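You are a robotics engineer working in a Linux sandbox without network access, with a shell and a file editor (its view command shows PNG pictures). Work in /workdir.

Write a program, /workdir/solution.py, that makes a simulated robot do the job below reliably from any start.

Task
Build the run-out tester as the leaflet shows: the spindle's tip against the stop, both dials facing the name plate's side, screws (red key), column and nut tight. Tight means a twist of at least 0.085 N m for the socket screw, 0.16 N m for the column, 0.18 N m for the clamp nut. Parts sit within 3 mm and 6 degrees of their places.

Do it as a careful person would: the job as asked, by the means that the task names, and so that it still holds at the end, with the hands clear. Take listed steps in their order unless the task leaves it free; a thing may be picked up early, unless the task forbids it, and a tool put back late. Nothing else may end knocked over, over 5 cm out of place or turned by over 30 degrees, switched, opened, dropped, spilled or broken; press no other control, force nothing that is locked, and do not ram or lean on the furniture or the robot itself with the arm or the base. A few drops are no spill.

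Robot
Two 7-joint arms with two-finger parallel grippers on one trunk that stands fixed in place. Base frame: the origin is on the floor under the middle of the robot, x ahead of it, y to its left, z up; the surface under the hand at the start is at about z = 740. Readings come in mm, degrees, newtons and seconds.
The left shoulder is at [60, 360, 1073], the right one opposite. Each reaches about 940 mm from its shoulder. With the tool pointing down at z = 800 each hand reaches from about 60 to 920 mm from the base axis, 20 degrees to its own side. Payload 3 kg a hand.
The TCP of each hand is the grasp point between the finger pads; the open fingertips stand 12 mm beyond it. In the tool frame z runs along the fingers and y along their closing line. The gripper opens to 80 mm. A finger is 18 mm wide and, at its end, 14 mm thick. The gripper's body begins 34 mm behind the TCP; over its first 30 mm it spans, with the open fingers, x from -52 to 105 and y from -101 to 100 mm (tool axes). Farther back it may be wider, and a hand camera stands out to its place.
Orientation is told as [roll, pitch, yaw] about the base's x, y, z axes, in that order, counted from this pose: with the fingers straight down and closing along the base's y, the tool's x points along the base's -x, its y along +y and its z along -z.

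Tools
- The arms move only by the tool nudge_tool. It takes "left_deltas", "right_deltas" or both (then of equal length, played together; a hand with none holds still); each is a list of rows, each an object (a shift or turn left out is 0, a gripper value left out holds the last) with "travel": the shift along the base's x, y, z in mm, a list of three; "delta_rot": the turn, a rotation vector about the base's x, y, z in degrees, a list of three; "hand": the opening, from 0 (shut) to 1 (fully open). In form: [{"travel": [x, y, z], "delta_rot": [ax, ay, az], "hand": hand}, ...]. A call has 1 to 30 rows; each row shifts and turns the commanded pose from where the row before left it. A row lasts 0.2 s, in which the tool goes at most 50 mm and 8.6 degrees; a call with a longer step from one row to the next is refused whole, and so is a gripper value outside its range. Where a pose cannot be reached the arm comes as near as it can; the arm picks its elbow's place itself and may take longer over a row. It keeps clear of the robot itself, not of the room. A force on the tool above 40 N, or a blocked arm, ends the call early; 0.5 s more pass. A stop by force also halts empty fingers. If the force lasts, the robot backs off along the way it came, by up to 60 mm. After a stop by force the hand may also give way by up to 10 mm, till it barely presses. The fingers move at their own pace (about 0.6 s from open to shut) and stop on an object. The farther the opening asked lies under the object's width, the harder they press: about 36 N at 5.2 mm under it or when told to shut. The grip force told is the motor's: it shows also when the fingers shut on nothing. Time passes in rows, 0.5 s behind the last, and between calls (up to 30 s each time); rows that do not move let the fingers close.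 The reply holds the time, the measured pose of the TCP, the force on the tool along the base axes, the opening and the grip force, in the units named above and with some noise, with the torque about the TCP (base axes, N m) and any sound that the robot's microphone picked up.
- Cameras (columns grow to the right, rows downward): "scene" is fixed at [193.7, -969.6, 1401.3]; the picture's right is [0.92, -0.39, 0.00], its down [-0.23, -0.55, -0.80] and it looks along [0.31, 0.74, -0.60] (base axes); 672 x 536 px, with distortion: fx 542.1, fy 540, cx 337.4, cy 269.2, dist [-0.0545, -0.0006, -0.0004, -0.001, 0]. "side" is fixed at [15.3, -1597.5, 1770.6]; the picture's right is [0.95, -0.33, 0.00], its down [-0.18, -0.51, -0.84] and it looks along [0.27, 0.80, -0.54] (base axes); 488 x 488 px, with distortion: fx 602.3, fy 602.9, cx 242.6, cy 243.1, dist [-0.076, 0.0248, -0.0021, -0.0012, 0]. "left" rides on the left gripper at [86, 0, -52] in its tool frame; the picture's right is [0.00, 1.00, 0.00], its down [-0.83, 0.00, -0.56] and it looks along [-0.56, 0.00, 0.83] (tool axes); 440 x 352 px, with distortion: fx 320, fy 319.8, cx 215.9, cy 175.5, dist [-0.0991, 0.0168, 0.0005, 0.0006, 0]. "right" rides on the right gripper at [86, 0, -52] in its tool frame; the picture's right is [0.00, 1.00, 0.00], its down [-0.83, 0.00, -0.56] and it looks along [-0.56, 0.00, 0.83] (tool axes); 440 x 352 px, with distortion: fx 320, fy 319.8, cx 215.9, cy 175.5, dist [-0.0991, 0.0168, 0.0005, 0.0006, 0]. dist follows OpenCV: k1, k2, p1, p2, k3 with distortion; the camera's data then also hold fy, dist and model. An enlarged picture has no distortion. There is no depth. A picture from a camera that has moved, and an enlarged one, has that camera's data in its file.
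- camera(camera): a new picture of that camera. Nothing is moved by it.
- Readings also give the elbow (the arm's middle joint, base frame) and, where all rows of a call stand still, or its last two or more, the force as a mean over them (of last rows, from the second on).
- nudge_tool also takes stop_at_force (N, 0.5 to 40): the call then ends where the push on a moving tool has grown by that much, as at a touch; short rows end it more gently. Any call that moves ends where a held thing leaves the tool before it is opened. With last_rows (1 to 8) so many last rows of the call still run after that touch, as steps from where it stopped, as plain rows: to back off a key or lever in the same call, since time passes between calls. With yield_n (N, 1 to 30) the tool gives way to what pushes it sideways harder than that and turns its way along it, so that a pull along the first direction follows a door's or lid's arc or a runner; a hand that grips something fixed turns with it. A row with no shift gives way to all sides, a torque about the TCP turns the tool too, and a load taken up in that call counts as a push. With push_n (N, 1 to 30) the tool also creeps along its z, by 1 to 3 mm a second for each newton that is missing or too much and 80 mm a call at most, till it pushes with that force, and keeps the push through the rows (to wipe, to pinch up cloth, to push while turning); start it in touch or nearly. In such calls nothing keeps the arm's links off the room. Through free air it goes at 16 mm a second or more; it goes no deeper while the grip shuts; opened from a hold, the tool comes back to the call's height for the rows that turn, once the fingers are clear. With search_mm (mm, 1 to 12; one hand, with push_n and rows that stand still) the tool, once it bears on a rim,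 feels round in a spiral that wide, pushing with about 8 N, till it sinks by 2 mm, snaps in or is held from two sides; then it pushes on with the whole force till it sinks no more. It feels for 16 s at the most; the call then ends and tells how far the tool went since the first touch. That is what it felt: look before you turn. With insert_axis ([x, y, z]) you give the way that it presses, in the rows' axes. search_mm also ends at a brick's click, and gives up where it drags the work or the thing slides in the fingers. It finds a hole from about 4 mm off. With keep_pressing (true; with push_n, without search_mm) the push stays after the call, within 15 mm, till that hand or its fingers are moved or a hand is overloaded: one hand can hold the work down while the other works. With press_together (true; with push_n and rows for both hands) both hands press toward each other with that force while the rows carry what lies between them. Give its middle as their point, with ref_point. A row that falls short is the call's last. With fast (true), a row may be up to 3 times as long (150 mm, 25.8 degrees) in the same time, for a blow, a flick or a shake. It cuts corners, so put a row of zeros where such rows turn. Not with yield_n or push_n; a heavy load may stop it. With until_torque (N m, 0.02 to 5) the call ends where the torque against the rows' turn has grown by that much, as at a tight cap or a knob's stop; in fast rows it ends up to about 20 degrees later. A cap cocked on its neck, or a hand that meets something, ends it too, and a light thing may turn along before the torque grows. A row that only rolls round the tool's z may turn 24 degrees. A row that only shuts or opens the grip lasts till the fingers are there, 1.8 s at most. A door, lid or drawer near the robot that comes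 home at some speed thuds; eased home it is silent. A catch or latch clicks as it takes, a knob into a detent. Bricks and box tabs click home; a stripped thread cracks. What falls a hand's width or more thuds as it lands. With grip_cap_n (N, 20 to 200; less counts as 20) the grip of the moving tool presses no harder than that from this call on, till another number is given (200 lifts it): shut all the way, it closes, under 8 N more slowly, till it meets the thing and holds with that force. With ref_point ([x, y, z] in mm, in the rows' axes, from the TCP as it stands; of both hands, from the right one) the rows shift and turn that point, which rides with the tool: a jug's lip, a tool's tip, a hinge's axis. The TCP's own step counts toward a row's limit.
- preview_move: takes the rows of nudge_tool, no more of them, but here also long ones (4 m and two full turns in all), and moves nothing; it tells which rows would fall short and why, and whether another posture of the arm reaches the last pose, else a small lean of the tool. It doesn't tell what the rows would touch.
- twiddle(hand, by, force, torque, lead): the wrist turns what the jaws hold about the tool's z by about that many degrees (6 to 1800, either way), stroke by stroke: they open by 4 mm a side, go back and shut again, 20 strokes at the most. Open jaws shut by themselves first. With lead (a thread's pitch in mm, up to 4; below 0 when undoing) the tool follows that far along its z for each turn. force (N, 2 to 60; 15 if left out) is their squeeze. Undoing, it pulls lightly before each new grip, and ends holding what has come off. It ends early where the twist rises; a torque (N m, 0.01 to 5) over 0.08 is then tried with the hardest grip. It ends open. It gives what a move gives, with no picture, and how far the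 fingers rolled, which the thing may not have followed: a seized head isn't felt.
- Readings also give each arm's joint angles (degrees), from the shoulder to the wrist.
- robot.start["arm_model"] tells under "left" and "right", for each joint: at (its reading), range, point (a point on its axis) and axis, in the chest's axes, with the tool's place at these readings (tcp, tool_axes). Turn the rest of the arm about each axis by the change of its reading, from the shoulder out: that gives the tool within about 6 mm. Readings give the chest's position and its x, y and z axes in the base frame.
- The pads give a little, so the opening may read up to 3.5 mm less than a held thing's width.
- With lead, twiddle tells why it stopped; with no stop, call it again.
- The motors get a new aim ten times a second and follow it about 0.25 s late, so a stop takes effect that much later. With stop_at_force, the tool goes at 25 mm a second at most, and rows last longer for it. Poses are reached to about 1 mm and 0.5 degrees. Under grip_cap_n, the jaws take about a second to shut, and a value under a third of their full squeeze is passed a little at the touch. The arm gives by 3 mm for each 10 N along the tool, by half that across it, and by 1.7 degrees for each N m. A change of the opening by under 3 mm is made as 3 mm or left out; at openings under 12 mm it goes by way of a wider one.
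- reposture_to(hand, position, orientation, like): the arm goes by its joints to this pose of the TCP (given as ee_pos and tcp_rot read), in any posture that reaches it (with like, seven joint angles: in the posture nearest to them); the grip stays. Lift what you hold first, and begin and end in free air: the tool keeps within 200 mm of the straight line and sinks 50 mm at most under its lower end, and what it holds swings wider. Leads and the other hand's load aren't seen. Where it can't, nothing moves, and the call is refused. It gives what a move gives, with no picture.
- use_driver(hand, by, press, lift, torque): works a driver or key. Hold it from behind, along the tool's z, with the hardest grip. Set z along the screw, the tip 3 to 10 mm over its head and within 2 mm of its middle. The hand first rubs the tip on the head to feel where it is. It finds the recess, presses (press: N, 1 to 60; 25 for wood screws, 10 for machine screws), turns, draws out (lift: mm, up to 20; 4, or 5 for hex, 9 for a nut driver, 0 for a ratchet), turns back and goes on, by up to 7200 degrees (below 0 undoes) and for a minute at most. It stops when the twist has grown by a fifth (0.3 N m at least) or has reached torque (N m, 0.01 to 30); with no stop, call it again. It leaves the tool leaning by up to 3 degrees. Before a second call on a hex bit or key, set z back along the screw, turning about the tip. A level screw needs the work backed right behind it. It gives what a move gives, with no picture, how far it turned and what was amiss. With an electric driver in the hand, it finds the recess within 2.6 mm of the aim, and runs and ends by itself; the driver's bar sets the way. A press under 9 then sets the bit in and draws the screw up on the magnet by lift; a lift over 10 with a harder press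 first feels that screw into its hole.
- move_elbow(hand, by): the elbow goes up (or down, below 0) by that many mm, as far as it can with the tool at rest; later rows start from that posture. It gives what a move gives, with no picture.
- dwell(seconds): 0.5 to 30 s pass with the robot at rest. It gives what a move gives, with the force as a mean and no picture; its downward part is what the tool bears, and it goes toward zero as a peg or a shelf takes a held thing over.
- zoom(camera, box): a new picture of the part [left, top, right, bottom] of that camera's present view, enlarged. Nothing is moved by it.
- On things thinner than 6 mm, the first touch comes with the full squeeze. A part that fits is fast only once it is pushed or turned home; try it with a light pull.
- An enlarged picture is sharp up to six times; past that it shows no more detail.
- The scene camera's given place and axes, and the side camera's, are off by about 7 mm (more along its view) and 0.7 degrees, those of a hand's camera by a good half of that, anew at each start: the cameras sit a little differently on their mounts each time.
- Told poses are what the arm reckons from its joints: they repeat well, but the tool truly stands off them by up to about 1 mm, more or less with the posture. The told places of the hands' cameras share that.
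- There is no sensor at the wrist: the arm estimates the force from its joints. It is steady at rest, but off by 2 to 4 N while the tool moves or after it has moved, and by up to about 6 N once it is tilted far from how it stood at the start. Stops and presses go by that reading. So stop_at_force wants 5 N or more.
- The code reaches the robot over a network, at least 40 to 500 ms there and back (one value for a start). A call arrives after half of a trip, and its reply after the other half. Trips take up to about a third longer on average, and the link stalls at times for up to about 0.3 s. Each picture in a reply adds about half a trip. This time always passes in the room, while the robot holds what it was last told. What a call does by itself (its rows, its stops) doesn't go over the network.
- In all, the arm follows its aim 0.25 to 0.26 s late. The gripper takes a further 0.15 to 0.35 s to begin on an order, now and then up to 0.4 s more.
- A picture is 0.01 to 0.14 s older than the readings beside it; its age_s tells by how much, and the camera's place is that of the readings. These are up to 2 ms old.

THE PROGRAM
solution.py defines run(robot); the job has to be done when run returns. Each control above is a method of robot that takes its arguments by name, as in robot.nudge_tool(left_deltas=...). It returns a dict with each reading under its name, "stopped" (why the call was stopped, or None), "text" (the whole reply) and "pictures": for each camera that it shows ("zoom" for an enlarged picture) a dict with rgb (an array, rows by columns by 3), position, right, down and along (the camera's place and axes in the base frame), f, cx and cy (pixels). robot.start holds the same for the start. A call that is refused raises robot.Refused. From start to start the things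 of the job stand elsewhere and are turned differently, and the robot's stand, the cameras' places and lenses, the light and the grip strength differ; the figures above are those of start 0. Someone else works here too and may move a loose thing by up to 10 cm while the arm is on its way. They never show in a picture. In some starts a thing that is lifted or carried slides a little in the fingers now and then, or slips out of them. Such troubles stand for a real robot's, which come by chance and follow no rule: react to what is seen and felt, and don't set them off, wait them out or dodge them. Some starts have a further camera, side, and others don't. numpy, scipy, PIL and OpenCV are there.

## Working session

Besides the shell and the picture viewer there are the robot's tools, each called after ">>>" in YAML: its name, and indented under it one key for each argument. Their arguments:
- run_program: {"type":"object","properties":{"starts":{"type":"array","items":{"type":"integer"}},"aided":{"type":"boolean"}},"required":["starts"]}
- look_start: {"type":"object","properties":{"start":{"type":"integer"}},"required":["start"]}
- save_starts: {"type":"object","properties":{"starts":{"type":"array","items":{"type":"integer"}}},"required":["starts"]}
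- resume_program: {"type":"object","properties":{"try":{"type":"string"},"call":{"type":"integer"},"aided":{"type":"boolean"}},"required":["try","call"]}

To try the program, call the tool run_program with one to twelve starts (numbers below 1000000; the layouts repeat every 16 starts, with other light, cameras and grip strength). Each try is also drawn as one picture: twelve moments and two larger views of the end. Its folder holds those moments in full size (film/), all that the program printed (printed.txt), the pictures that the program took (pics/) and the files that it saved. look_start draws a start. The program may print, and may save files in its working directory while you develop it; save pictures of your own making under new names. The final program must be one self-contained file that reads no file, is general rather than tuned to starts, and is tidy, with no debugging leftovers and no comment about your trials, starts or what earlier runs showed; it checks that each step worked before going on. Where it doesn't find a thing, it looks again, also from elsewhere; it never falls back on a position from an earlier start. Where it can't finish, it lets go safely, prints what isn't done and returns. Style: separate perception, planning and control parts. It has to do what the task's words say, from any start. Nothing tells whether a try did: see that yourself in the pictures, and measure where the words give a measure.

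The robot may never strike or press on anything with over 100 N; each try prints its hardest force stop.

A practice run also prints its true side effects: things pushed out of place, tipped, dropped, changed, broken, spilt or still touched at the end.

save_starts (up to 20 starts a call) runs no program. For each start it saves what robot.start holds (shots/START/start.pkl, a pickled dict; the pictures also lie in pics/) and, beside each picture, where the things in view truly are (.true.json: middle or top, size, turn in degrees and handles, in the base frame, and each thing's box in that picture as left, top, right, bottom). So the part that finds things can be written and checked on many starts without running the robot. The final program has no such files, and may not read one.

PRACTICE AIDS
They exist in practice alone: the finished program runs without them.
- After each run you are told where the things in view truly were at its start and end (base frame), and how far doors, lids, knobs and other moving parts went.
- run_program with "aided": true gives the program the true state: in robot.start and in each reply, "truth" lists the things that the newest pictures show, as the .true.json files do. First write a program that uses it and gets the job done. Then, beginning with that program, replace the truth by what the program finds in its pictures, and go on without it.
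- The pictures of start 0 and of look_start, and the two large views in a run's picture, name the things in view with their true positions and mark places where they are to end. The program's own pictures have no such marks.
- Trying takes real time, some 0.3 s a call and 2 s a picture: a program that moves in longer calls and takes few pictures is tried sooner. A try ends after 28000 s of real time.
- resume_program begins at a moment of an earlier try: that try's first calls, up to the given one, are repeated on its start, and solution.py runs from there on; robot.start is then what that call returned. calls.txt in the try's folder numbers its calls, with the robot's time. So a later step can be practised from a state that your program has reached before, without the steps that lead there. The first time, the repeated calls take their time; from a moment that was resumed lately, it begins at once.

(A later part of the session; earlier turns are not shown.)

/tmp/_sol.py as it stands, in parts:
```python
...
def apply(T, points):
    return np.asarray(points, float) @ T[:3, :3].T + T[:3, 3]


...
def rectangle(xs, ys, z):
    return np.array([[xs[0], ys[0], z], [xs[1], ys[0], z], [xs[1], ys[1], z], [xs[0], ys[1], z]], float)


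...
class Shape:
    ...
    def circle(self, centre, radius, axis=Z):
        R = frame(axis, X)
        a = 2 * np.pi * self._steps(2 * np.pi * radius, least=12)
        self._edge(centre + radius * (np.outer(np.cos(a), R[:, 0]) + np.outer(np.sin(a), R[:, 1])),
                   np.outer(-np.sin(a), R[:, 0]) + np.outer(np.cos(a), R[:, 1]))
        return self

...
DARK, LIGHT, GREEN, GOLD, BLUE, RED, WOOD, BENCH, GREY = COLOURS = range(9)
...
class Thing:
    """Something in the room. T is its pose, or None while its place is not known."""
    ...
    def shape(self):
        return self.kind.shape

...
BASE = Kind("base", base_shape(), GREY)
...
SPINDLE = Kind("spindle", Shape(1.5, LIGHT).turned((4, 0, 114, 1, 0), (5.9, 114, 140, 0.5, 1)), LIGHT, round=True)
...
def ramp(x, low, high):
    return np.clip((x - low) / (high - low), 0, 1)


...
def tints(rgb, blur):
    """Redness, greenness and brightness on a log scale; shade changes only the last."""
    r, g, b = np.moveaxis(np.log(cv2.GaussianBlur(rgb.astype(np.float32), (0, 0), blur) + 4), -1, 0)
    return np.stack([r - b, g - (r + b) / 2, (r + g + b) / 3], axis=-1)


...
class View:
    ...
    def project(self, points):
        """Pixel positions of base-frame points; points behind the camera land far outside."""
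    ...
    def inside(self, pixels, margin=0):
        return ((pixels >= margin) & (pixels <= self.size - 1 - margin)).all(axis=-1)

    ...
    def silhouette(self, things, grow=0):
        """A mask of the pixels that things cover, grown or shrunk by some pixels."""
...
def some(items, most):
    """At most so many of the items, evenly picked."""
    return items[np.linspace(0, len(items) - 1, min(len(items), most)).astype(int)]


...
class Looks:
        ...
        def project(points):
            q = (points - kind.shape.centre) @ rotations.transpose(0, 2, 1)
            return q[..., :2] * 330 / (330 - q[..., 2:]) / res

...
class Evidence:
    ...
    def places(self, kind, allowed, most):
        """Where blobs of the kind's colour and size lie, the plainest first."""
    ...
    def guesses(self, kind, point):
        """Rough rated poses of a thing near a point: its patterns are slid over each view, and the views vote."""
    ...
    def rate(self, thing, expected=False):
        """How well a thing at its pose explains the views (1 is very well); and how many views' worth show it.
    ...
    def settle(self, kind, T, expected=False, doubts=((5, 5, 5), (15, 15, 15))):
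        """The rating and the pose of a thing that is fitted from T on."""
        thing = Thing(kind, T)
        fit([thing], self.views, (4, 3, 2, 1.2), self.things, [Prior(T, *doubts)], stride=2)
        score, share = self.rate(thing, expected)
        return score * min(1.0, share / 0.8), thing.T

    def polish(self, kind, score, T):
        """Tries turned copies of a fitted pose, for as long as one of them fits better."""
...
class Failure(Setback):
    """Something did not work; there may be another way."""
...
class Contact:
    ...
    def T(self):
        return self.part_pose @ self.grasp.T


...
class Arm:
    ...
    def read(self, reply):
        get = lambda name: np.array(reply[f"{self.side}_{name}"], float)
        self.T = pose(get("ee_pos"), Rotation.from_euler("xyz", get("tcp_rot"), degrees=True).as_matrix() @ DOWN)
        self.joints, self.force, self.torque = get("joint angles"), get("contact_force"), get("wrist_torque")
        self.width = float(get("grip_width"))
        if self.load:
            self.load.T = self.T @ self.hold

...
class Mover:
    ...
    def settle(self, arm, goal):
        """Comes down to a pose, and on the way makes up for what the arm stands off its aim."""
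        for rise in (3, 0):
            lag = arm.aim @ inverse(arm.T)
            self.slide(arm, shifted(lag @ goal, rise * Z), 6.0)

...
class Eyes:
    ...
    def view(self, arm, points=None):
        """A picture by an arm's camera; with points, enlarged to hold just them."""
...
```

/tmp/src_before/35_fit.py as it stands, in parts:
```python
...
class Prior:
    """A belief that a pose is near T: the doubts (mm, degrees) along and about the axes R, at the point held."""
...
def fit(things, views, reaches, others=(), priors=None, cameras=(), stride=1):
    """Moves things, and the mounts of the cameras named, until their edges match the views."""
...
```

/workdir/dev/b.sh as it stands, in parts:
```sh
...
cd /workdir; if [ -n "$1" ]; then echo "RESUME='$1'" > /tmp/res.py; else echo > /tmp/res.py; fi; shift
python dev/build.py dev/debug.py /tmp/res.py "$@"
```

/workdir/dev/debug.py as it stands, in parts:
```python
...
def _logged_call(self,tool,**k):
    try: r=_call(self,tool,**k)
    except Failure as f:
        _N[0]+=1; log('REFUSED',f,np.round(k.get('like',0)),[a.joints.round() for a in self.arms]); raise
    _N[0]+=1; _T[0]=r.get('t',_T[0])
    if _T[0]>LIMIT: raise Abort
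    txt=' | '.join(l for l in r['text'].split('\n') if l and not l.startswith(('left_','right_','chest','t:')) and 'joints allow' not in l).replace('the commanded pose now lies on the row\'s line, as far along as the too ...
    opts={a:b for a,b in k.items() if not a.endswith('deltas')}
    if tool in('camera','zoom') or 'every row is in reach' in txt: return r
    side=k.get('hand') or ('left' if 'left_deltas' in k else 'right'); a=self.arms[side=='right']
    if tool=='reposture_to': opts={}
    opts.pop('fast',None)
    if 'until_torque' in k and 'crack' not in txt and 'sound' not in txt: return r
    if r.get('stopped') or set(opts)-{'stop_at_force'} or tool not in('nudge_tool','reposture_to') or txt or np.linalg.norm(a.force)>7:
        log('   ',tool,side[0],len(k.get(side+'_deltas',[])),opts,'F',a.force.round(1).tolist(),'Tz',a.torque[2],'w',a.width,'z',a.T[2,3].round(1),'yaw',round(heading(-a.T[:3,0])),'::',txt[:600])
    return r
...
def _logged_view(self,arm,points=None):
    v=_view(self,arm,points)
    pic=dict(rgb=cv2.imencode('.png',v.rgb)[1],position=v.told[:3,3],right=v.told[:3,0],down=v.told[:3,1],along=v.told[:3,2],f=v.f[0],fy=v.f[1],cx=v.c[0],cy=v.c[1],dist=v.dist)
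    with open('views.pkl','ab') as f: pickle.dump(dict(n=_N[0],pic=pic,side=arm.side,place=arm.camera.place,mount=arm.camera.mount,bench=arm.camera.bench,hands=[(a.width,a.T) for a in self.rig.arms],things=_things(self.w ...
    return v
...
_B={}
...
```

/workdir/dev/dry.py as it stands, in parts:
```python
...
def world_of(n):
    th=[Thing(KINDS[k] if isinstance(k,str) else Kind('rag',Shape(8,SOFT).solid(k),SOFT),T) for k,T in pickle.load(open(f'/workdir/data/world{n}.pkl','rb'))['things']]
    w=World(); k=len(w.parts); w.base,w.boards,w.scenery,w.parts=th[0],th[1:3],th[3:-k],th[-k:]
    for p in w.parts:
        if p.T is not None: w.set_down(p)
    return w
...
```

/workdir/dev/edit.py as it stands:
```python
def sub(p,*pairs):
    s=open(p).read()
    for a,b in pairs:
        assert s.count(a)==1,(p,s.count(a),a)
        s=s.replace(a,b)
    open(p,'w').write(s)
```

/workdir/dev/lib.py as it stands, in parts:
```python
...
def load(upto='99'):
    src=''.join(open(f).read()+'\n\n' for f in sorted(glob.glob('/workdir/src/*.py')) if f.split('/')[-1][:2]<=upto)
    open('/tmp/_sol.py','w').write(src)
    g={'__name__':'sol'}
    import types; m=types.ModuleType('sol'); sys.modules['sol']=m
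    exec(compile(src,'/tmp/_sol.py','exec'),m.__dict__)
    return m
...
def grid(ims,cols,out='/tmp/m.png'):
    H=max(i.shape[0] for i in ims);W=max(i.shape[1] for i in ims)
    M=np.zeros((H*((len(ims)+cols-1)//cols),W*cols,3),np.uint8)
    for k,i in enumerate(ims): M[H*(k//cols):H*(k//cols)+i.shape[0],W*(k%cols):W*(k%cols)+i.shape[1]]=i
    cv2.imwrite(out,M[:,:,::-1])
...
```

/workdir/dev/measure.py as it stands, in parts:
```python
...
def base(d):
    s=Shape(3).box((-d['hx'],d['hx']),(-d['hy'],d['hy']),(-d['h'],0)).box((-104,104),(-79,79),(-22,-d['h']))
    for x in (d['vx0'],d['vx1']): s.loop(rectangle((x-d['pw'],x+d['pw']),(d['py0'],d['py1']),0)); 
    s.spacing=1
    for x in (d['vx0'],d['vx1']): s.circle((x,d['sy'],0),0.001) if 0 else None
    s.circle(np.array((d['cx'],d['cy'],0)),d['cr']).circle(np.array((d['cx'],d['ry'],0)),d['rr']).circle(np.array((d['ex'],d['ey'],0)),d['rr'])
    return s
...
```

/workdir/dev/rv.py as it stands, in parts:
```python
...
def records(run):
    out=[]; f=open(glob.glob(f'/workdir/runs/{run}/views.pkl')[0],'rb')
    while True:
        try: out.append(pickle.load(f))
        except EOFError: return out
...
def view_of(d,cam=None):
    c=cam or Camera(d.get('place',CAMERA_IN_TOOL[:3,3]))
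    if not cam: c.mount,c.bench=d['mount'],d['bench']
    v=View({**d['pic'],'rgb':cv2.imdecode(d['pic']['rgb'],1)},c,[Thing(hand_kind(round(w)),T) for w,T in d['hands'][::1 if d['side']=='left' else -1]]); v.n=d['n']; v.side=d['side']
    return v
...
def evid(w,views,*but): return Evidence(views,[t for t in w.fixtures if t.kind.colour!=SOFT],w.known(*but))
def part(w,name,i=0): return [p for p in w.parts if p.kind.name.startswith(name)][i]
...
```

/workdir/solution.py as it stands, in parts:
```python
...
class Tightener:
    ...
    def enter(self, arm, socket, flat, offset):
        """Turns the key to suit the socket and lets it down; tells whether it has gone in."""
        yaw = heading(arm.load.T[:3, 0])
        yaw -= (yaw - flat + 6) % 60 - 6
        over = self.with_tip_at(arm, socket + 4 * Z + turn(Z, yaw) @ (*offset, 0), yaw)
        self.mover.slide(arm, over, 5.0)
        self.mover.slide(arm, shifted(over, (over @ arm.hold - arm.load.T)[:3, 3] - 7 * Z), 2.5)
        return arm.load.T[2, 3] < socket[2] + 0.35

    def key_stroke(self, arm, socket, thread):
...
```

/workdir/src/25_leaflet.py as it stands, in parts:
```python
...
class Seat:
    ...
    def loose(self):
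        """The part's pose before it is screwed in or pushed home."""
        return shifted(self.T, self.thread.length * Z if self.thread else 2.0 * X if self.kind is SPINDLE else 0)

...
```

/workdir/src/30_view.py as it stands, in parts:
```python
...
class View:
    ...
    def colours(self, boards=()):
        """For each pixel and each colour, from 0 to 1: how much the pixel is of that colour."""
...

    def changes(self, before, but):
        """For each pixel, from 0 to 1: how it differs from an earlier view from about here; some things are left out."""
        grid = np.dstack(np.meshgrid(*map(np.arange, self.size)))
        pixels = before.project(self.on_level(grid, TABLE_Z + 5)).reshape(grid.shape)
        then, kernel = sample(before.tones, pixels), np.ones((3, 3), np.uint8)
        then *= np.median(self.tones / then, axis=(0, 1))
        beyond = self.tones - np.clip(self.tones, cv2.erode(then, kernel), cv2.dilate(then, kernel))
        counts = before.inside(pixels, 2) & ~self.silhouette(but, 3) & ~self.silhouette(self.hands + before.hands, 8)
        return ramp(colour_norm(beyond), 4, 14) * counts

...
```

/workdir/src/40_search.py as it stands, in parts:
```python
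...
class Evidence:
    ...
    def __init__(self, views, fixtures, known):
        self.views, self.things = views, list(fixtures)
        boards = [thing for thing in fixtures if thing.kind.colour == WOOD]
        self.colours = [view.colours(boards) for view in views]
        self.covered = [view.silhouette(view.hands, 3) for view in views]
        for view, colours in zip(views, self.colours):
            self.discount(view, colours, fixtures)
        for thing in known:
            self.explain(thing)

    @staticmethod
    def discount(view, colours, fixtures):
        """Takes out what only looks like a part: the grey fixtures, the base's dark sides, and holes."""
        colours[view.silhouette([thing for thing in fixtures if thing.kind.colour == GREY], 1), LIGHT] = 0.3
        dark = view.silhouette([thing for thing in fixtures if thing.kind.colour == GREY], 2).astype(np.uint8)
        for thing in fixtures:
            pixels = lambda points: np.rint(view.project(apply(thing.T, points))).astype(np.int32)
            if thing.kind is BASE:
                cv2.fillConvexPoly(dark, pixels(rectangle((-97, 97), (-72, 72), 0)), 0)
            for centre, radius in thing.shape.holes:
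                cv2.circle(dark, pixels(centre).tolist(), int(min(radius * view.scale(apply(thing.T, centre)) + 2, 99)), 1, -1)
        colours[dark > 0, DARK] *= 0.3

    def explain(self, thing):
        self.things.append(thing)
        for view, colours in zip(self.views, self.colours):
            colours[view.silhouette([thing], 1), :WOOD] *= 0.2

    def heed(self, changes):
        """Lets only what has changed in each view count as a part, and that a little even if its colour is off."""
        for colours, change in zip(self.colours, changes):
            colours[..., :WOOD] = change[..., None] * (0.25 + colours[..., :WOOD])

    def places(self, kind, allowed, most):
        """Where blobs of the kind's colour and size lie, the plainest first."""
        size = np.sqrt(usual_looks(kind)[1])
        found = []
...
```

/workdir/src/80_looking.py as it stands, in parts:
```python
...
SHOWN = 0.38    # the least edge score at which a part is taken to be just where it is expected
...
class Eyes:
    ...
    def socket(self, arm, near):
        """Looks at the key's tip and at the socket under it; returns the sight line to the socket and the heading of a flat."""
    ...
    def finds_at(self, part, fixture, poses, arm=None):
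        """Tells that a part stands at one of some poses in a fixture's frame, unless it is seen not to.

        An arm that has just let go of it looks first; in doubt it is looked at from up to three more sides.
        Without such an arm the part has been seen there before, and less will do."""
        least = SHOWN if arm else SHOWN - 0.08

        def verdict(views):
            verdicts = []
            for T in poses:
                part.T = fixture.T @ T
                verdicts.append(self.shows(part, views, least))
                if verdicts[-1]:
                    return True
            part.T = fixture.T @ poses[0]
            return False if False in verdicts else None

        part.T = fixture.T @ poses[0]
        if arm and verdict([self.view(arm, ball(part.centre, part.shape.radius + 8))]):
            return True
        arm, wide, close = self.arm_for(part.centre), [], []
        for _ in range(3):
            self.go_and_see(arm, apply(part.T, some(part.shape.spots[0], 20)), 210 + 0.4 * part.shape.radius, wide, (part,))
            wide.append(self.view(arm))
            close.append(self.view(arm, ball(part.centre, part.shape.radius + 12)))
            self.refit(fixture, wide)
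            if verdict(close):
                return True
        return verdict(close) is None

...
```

```bash
cd /workdir && cat src/35_fit.py | sed -n 1,121p; cat > /tmp/t1.py <<'E'
import sys; sys.path.insert(0,'/workdir/dev'); from rv import *
R=records('038_start86'); D=[d for d in R if d['n'] in (1513,1515,1517)]
w=world_of(D[-1]); sp=part(w,'spindle'); vs=[view_of(d) for d in D]
for k in (2,3):
    ev=evid(w,vs[:k],sp)
    print('plain',ev.settle(SPINDLE,sp.T)[0],ev.polish(SPINDLE,*ev.settle(SPINDLE,sp.T))[0])
    for reaches in ((8,6,4,3,2,1.2),(14,10,7,4,3,2,1.2)):
        th=Thing(SPINDLE,sp.T); fit([th],vs[:k],reaches,ev.things,[Prior(sp.T,(8,8,8),(15,15,15))],stride=2)
        print(reaches[0],ev.rate(th),th.T[:3,3].round(1),th.T[:3,2].round(2))
    near=lambda p: np.linalg.norm(p-sp.centre,axis=1)<SPINDLE.shape.radius+25
    print(ev.places(SPINDLE,near,3),sp.centre)
    print([(round(s,2),T[:3,3].round()) for s,T in ev.guesses(SPINDLE,sp.centre)])
    print([(round(ev.settle(SPINDLE,T)[0],2)) for s,T in ev.guesses(SPINDLE,sp.centre)])
E
python /tmp/t1.py
```

```text
# ======================================================================================
# Perception: the fit of a thing's edges to pictures
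# ======================================================================================

class Matches:
    """The picture edges that lie within reach (mm) of a thing's edge points in one view."""

    def __init__(self, view, thing, reach, others=(), stride=1):
        self.view, self.thing, T = view, thing, thing.T
        local, tangents = thing.shape.outline(apply(inverse(T), view.eye), stride)
        points = apply(T, local)
        seen = view.sees(points, others, thing)
        self.local, points, tangents = local[seen], points[seen], tangents[seen] @ T[:3, :3].T
        self.count, self.share = len(points), seen.mean() if len(seen) else 0.0
        if self.count < 4:
            return
        self.scale = view.scale(points.mean(0))
        self.reach = max(2.0, reach * self.scale)
        self.pixels = view.project(points)
        self.normals = unit(view.project(points + 0.1 * tangents) - self.pixels)[:, ::-1] * (1, -1)
        step = max(1.0, self.reach / 8, self.scale / 4)
        steps = int(np.ceil(self.reach / step)) + 1
        strength, across = view.contrast(self.pixels, self.normals, steps, step)
        before, middle, after = strength[:, :-2], strength[:, 1:-1], strength[:, 2:]
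        fine = 0.5 * (before - after) / np.minimum(before - 2 * middle + after, -1e-6)
        self.offsets = (np.arange(1 - steps, steps) + np.clip(fine, -0.5, 0.5)) * step
        self.quality = ((middle >= before) & (middle > after)) * edge_quality(middle, across[:, 1:-1])

    def residuals(self, T):
        """For each point: the way to the likeliest edge in pixels, and the weight of that edge."""
        moved = np.sum((self.view.project(apply(T, self.local)) - self.pixels) * self.normals, axis=1)
        ways = self.offsets - moved[:, None]
        weights = self.quality / (1 + (ways / (0.6 * self.reach)) ** 2) ** 2
        best = weights.argmax(axis=1)[:, None]
        return np.take_along_axis(ways, best, 1)[:, 0], np.take_along_axis(weights, best, 1)[:, 0]

    def jacobian(self, T, about):
        """How the points move along their normals with a small shift and turn about a point."""
        points = apply(T, self.local)
        q = (points - self.view.eye) @ self.view.T[:3, :3]
        n = self.normals * self.view.f / q[:, 2:]
        g = np.column_stack([n, -np.sum(n * q[:, :2], axis=1) / q[:, 2]]) @ self.view.T[:3, :3].T
        return np.hstack([g, np.cross(points - about, g)])

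    @property
    def trust(self):
        """The weight of one pixel of residual: neighbouring points err together, and so do the models."""
        return 0.25 / (0.4 ** 2 + (0.15 * self.scale) ** 2 + (0.12 * self.reach) ** 2)


@dataclass
class Prior:
    """A belief that a pose is near T: the doubts (mm, degrees) along and about the axes R, at the point held."""
    T: np.ndarray
    shift: tuple = (50, 50, 50)
    turn: tuple = (90, 90, 90)
    R: np.ndarray = field(default_factory=lambda: np.eye(3))
    held: np.ndarray = None

    def pull(self, T, pivot):
        """The stiffness, and the pull back to the belief, for a pose that turns about its own point pivot."""
        held = pivot if self.held is None else apply(inverse(self.T), self.held)
        H, lever = np.zeros((6, 6)), np.eye(6)
        H[:3, :3] = self.R / np.square(self.shift) @ self.R.T
        H[3:, 3:] = self.R / np.radians(self.turn) ** 2 @ self.R.T
        lever[:3, 3:] = np.cross(T[:3, :3] @ (held - pivot), np.eye(3))
        back = np.concatenate([apply(self.T, held) - apply(T, held), np.radians(rotvec(self.T[:3, :3] @ T[:3, :3].T))])
        return lever.T @ H @ lever, lever.T @ H @ back


def lying_flat(T):
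    return Prior(T, (50, 50, 0.4), (0.05, 0.05, 90))


def levelled(fixture):
    """The pose of the base or a board, without the lean and the lift that fitting has given it."""
    return pose((*fixture.T[:2, 3], BASE_Z if fixture.kind is BASE else BOARD_Z), turn(Z, heading(fixture.T[:3, 0])))


def fit(things, views, reaches, others=(), priors=None, cameras=(), stride=1):
    """Moves things, and the mounts of the cameras named, until their edges match the views."""
    priors = priors or [Prior(thing.T) for thing in things]
    size = 6 * (len(things) + len(cameras))
    block = lambda i: slice(6 * i, 6 * i + 6)
    for reach in reaches:
        matches = [(i, Matches(view, thing, reach, others, stride)) for i, thing in enumerate(things) for view in views]
        matches += [(None, Matches(view, view.hands[0], min(0.6 * reach + 0.1, 1.5)))
                    for view in views if view.camera in cameras]
        for _ in range(3):
            H, g = np.zeros((size, size)), np.zeros(size)
            for i, m in matches:
                if m.count >= 4:
                    T, J = m.thing.T, np.zeros((m.count, size))
                    if i is not None:
                        J[:, block(i)] = m.jacobian(T, m.thing.centre)
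                    if m.view.camera in cameras:
                        J[:, block(len(things) + cameras.index(m.view.camera))] = \
                            -m.jacobian(T, m.view.eye) @ np.kron(np.eye(2), m.view.T[:3, :3])
                    ways, weights = m.residuals(T)
                    weights = weights * m.trust * (1.0 if i is None else stride)
                    H += J.T @ (J * weights[:, None])
                    g += J.T @ (weights * ways)
            pulls = [prior.pull(thing.T, thing.shape.centre) for thing, prior in zip(things, priors)]
            pulls += [Prior(np.eye(4), (5, 5, 5), (0.5, 0.5, 0.5)).pull(camera.mount, 0 * Z) for camera in cameras]
            for i, (stiffness, pull) in enumerate(pulls):
                H[block(i), block(i)] += stiffness + np.diag([0.05] * 3 + [10.0] * 3)
                g[block(i)] += pull
            steps = np.linalg.solve(H, g).reshape(-1, 6)
            for thing, step in zip(things, steps):
                thing.T = twisted(thing.T, step, thing.centre)
            for camera, step in zip(cameras, steps[len(things):]):
                camera.mount = camera.mount @ twisted(np.eye(4), step, 0 * Z)
            for view in views if cameras else ():
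                view.place()


def edge_score(thing, views, others=(), stride=1):
    """From 0 to 1: how well the edges that should show do show; and how many views' worth of them that is."""
    matches = [m for m in (Matches(view, thing, 1.2, others, stride) for view in views) if m.count >= 4]
    shares = [m.share for m in matches]
    return sum(m.share * m.residuals(thing.T)[1].mean() for m in matches) / max(sum(shares), 1e-9), sum(shares)
plain -0.21302815923719826 0.2111265712441173
8 (np.float64(0.2196992049377934), np.float64(2.0)) [627.   21.8 804.8] [-0.99 -0.08 -0.1 ]
14 (np.float64(0.18087188662278356), np.float64(2.0)) [627.6  21.5 804. ] [-0.99 -0.07 -0.09]
[array([560.75372315,  62.9745147 , 758.        ]), array([569.48361922, -65.44049076, 758.        ]), array([474.13416935,  50.12007577, 758.        ])] [555.22938565  16.8422452  789.64372053]
[(np.float32(0.02), array([579.,  36., 864.])), (np.float32(0.02), array([573.,  39., 872.])), (np.float32(0.0), array([628.,   2., 757.]))]
[np.float64(-0.51), np.float64(-0.54), np.float64(-0.04)]
plain -0.2336111590890026 0.29873674158384167
8 (np.float64(0.30579549979692483), np.float64(3.0)) [627.4  21.5 804.3] [-0.99 -0.07 -0.1 ]
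14 (np.float64(0.31018222417164243), np.float64(3.0)) [627.5  21.6 804.4] [-0.99 -0.07 -0.1 ]
[array([560.66732905,  64.80871392, 758.        ]), array([561.14733745, -64.1138285 , 758.        ]), array([474.13416935,  50.12007577, 758.        ])] [555.22938565  16.8422452  789.64372053]
[(np.float32(-0.06), array([492.,  15., 797.])), (np.float32(-0.07), array([620.,  16., 806.])), (np.float32(-0.08), array([513.,  -1., 756.])), (np.float32(-0.08), array([574.,  42., 872.])), (np.float32(-0.09), array([588.,  29., 823.])), (np.float32(-0.09), array([631.,  -3., 758.])), (np.float32(-0.09), array([514.,  26., 833.]))]
[np.float64(-0.49), np.float64(-0.65), np.float64(-0.22), np.float64(-0.57), np.float64(-0.45), np.float64(-0.26), np.float64(-0.5)]
```

```bash
cd /workdir && cat > /tmp/t2.py <<'E'
import sys; sys.path.insert(0,'/workdir/dev'); from rv import *
def stands_out(view,mask):
    t=tints(view.rgb,0.9 if view.dist.any() else 1.4)
    v,u=np.nonzero(mask)
    x,y=(u-u.mean())/100,(v-v.mean())/100
    A=np.column_stack([x**i*y**j for i in range(4) for j in range(4-i)]); B=t[v,u]
    k=np.arange(0,len(u),len(u)//3000+1); off=B-np.median(B,axis=0)
    for scale in (0.4,0.2,0.1,0.06):
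        w=1/(1+(np.linalg.norm(off[k],axis=1,keepdims=True)/scale)**2)
        off=B-A@np.linalg.lstsq(A[k]*w,B[k]*w,rcond=None)[0]
    out=np.zeros((*mask.shape,3)); out[v,u]=off
    return out
ims=[]
for run,ns in (('038_start86',(900,1504,1513,1515,1517,1519)),('038_start90',None),('038_start85',None)):
    R=records(run)
    if ns is None:
        D=[d for d in R if d['n']>600 and view_of(d).inside(view_of(d).project(world_of(d).base.centre),80)]; D=some(np.array(D),3)
    else: D=[d for d in R if d['n'] in ns]
    for d in D:
        w=world_of(d); v=view_of(d)
        m=np.zeros(v.size[::-1],np.uint8); cv2.fillConvexPoly(m,np.rint(v.project(apply(w.base.T,rectangle((-97,97),(-72,72),0)))).astype(np.int32),1)
        m=m.astype(bool)&~v.silhouette(v.hands,3)
        o=stands_out(v,m)
        im=np.dstack([ramp(o[...,2],0.08,0.3),ramp(o[...,0],0.04,0.12),ramp(-o[...,2],0.15,0.5)])
        ims+=[cv2.resize(x,(330,264),interpolation=cv2.INTER_AREA) for x in (v.rgb,(255*im).astype(np.uint8))]
grid(ims,6)
E
python /tmp/t2.py
```

```text
(no output)
```

View /tmp/m.png

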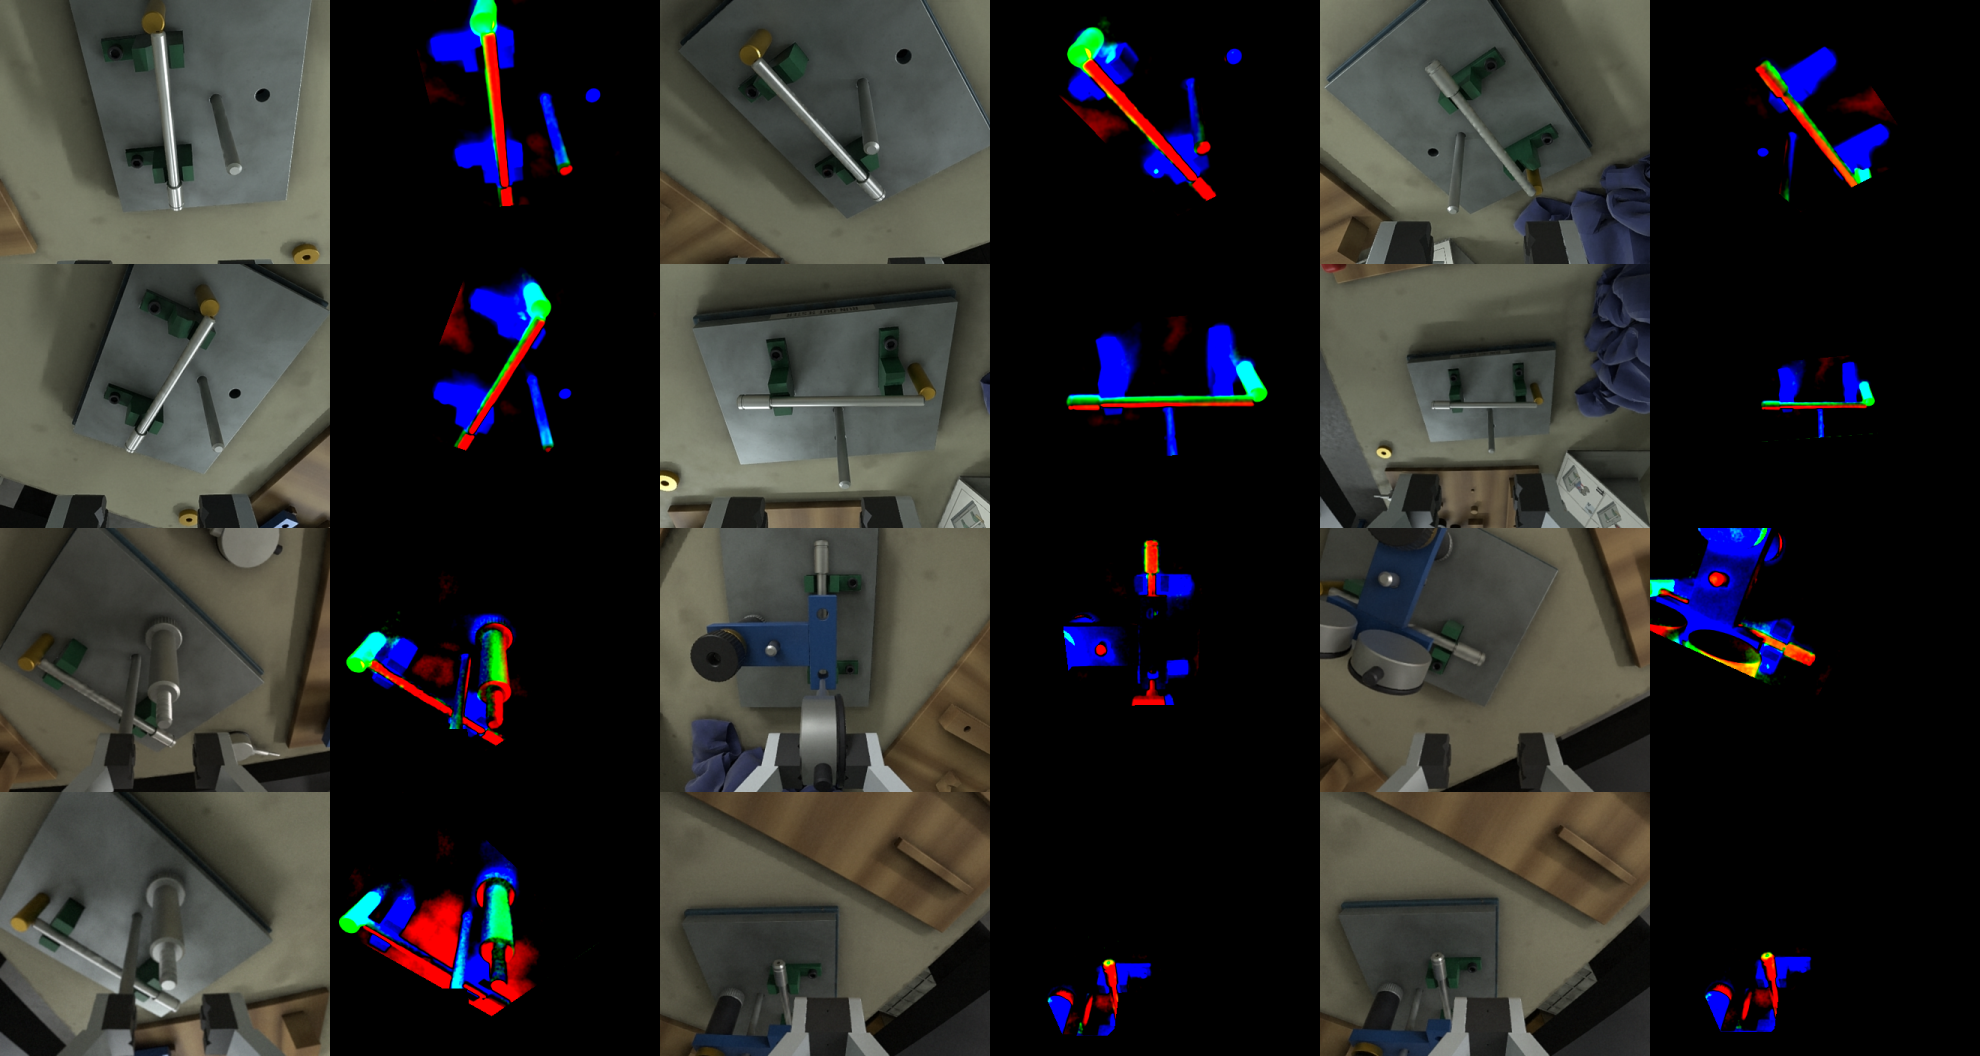

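```bash
cd /workdir && python - <<'E'
import sys; sys.path.insert(0,'dev')
from edit import sub
sub('src/30_view.py',('''    def changes(self, before, but):
''','''    def stands_out(self, face):
        """For the pixels of a mask that covers a plain steel face, from 0 to 1: how much brighter or warmer each is."""
        v, u = np.nonzero(face)
        shades = tints(self.rgb, 1.2)[v, u]
        terms = np.column_stack([((u - u.mean()) / 100) ** i * ((v - v.mean()) / 100) ** j for i in range(4) for j in range(4 - i)])
        off, few = shades - np.median(shades, axis=0), slice(None, None, len(u) // 3000 + 1)
        for scale in (0.4, 0.2, 0.1, 0.06):
            weights = 1 / (1 + (np.linalg.norm(off[few], axis=1, keepdims=True) / scale) ** 2)
            off = shades - terms @ np.linalg.lstsq(terms[few] * weights, shades[few] * weights, rcond=None)[0]
        return np.maximum(ramp(off[:, 2], 0.08, 0.3), ramp(off[:, 0], 0.04, 0.12))

    def changes(self, before, but):
'''))
s=open('src/40_search.py').read()
a=s.index('    @staticmethod\n    def discount'); b=s.index('    def explain')
s=s[:a]+'''    @staticmethod
    def discount(view, colours, fixtures, known):
        """Takes out what only looks like a part: the grey fixtures, the base's dark sides, and holes."""
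        grey = [thing for thing in fixtures if thing.kind.colour == GREY]
        colours[view.silhouette(grey, 1), LIGHT] = 0.3
        dark, top = view.silhouette(grey, 2).astype(np.uint8), np.zeros(view.size[::-1], np.uint8)
        for thing in fixtures:
            pixels = lambda points: np.rint(view.project(apply(thing.T, points))).astype(np.int32)
            if thing.kind is BASE:
                cv2.fillConvexPoly(top, pixels(rectangle((-97, 97), (-72, 72), 0)), 1)
                dark[top > 0] = 0
            for centre, radius in thing.shape.holes:
                cv2.circle(dark, pixels(centre).tolist(), int(min(radius * view.scale(apply(thing.T, centre)) + 2, 99)), 1, -1)
        colours[dark > 0, DARK] *= 0.3
        bare = (top > 0) & ~view.silhouette(known + view.hands, 2)
        if bare.sum() > 1500:
            colours[bare, LIGHT] = 0.2 + 0.7 * view.stands_out(bare) * np.clip(1 - colours[bare, GREEN:WOOD].sum(axis=1), 0, 1)

'''+s[b:]
s=s.replace("self.discount(view, colours, fixtures)","self.discount(view, colours, fixtures, known)")
open('src/40_search.py','w').write(s)
sub('src/25_leaflet.py',('2.0 * X if self.kind is SPINDLE','4.0 * X if self.kind is SPINDLE'))
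sub('src/80_looking.py',('''        Without such an arm the part has been seen there before, and less will do."""
        least = SHOWN if arm else SHOWN - 0.08
''','''        Without such an arm the part has been seen there before, and less will do. The spindle can lie askew
        and seem right from one side, so it takes two."""
        least, sides = SHOWN if arm else SHOWN - 0.08, 2 if part.kind is SPINDLE else 1
'''),('''        if arm and verdict([self.view''','''        if arm and sides == 1 and verdict([self.view'''),
('''            if verdict(close):
                return True
        return verdict''','''            if len(close) >= sides and verdict(close):
                return True
        return verdict'''))
sub('src/89_tightening.py',('''        return arm.load.T[2, 3] < socket[2] + 0.35
''','''        if arm.load.T[2, 3] > socket[2] + 2.8:
            raise Failure("the key has slid in the fingers")
        return arm.load.T[2, 3] < socket[2] + 0.35
'''))
sub('dev/debug.py',("    _N[0]+=1; _T[0]=r.get('t',_T[0])\n","    _N[0]+=1; _T[0]=r.get('t',_T[0])\n    if r.get('truth'): _B['truth']=r['truth']\n"),
("pickle.dump(dict(n=_N[0],pic=pic,","pickle.dump(dict(n=_N[0],truth=_B.pop('truth',None),pic=pic,"))
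E
python /tmp/t1.py; grep -n "def silhouette" -A3 src/30_view.py; python - <<'E'
import json,glob
print(json.load(open(glob.glob('/workdir/shots/3/pics/*scene.true.json')[0]))['things'][3])
E
```

```text
plain 0.027530313707865236 0.481577633599374
8 (np.float64(0.5024877352156487), np.float64(2.0)) [627.   21.8 804.8] [-0.99 -0.08 -0.1 ]
14 (np.float64(0.47873117841089186), np.float64(2.0)) [627.6  21.5 804. ] [-0.99 -0.07 -0.09]
[array([575.44729289,   2.95217596, 758.00002505]), array([486.07260033,  -0.9673452 , 758.00002572]), array([574.98200765,  63.28753796, 757.99996676])] [555.22938565  16.8422452  789.64372053]
[(np.float32(0.33), array([628.,   2., 757.])), (np.float32(0.28), array([603.,  19., 817.])), (np.float32(0.27), array([610.,  -2., 745.])), (np.float32(0.25), array([608.,  -2., 743.])), (np.float32(0.24), array([603.,   9., 780.])), (np.float32(0.24), array([593.,  16., 799.])), (np.float32(0.23), array([520.,  -0., 747.]))]
[np.float64(0.24), np.float64(-0.56), np.float64(0.22), np.float64(0.31), np.float64(-0.12), np.float64(-0.07), np.float64(-0.45)]
plain -0.011977193020363836 0.6048017106097048
8 (np.float64(0.6261195704776313), np.float64(3.0)) [627.4  21.5 804.3] [-0.99 -0.07 -0.1 ]
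14 (np.float64(0.5980985343491928), np.float64(3.0)) [627.5  21.6 804.4] [-0.99 -0.07 -0.1 ]
[array([571.63567129,  -3.65655325, 758.0000278 ]), array([487.79891618,  -4.54171622, 758.00005118]), array([574.68149842,  64.97223981, 757.99997433])] [555.22938565  16.8422452  789.64372053]
[(np.float32(0.17), array([628.,  -3., 758.])), (np.float32(0.17), array([617.,  16., 806.])), (np.float32(0.15), array([627.,   8., 761.])), (np.float32(0.15), array([597.,  26., 823.])), (np.float32(0.14), array([507.,  -4., 756.])), (np.float32(0.14), array([492.,  15., 805.])), (np.float32(0.14), array([606.,   1., 759.]))]
[np.float64(-0.06), np.float64(-0.46), np.float64(0.08), np.float64(0.04), np.float64(0.07), np.float64(-0.09), np.float64(0.06)]
112:    def silhouette(self, things, grow=0):
113-        """A mask of the pixels that things cover, grown or shrunk by some pixels."""
114-        mask = np.zeros(self.size[::-1], np.uint8)
115-        for thing in things:
{'name': 'end stop', 'centre': [442.0, 242.0, 782.0], 'size': [12.0, 12.0, 52.0], 'yaw': -93.0, 'tilt': 0, 'foot_top_z': [756.0, 808.0], 'box': [277, 359, 287, 385]}
```

```bash
cd /workdir && wc -l src/* && ls dev && ls | head -60
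```

```text
    12 src/00_head.py
   311 src/10_geometry.py
   187 src/20_models.py
    78 src/25_leaflet.py
   220 src/30_view.py
   121 src/35_fit.py
   389 src/40_search.py
    21 src/45_socket.py
   117 src/50_kinematics.py
   191 src/55_world.py
   455 src/60_grasps.py
   123 src/70_control.py
   152 src/75_motion.py
   471 src/80_looking.py
   144 src/85_handling.py
   123 src/88_fitting.py
   185 src/89_tightening.py
   171 src/90_task.py
  3471 total
b.sh
build.py
cmp.py
collect.py
dbg.py
debug.py
dry.py
edit.py
lg.py
lib.py
measure.py
mini.py
mkworlds.py
mont.py
mount0.pkl
par.sh
resurvey.py
rv.py
show.py
strokes.py
t_conf.py
t_fix.py
t_hex.py
t_nut.py
t_plan.py
t_rag.py
truth.py
why.py
whynot.py
x_all.py
x_exp.py
x_ins.py
x_key.py
x_near.py
x_pop.py
x_ref.py
x_rep.py
x_survey.py
x_vee.py
data
dev
pics
runs
shots
solution.py
src
start0
```

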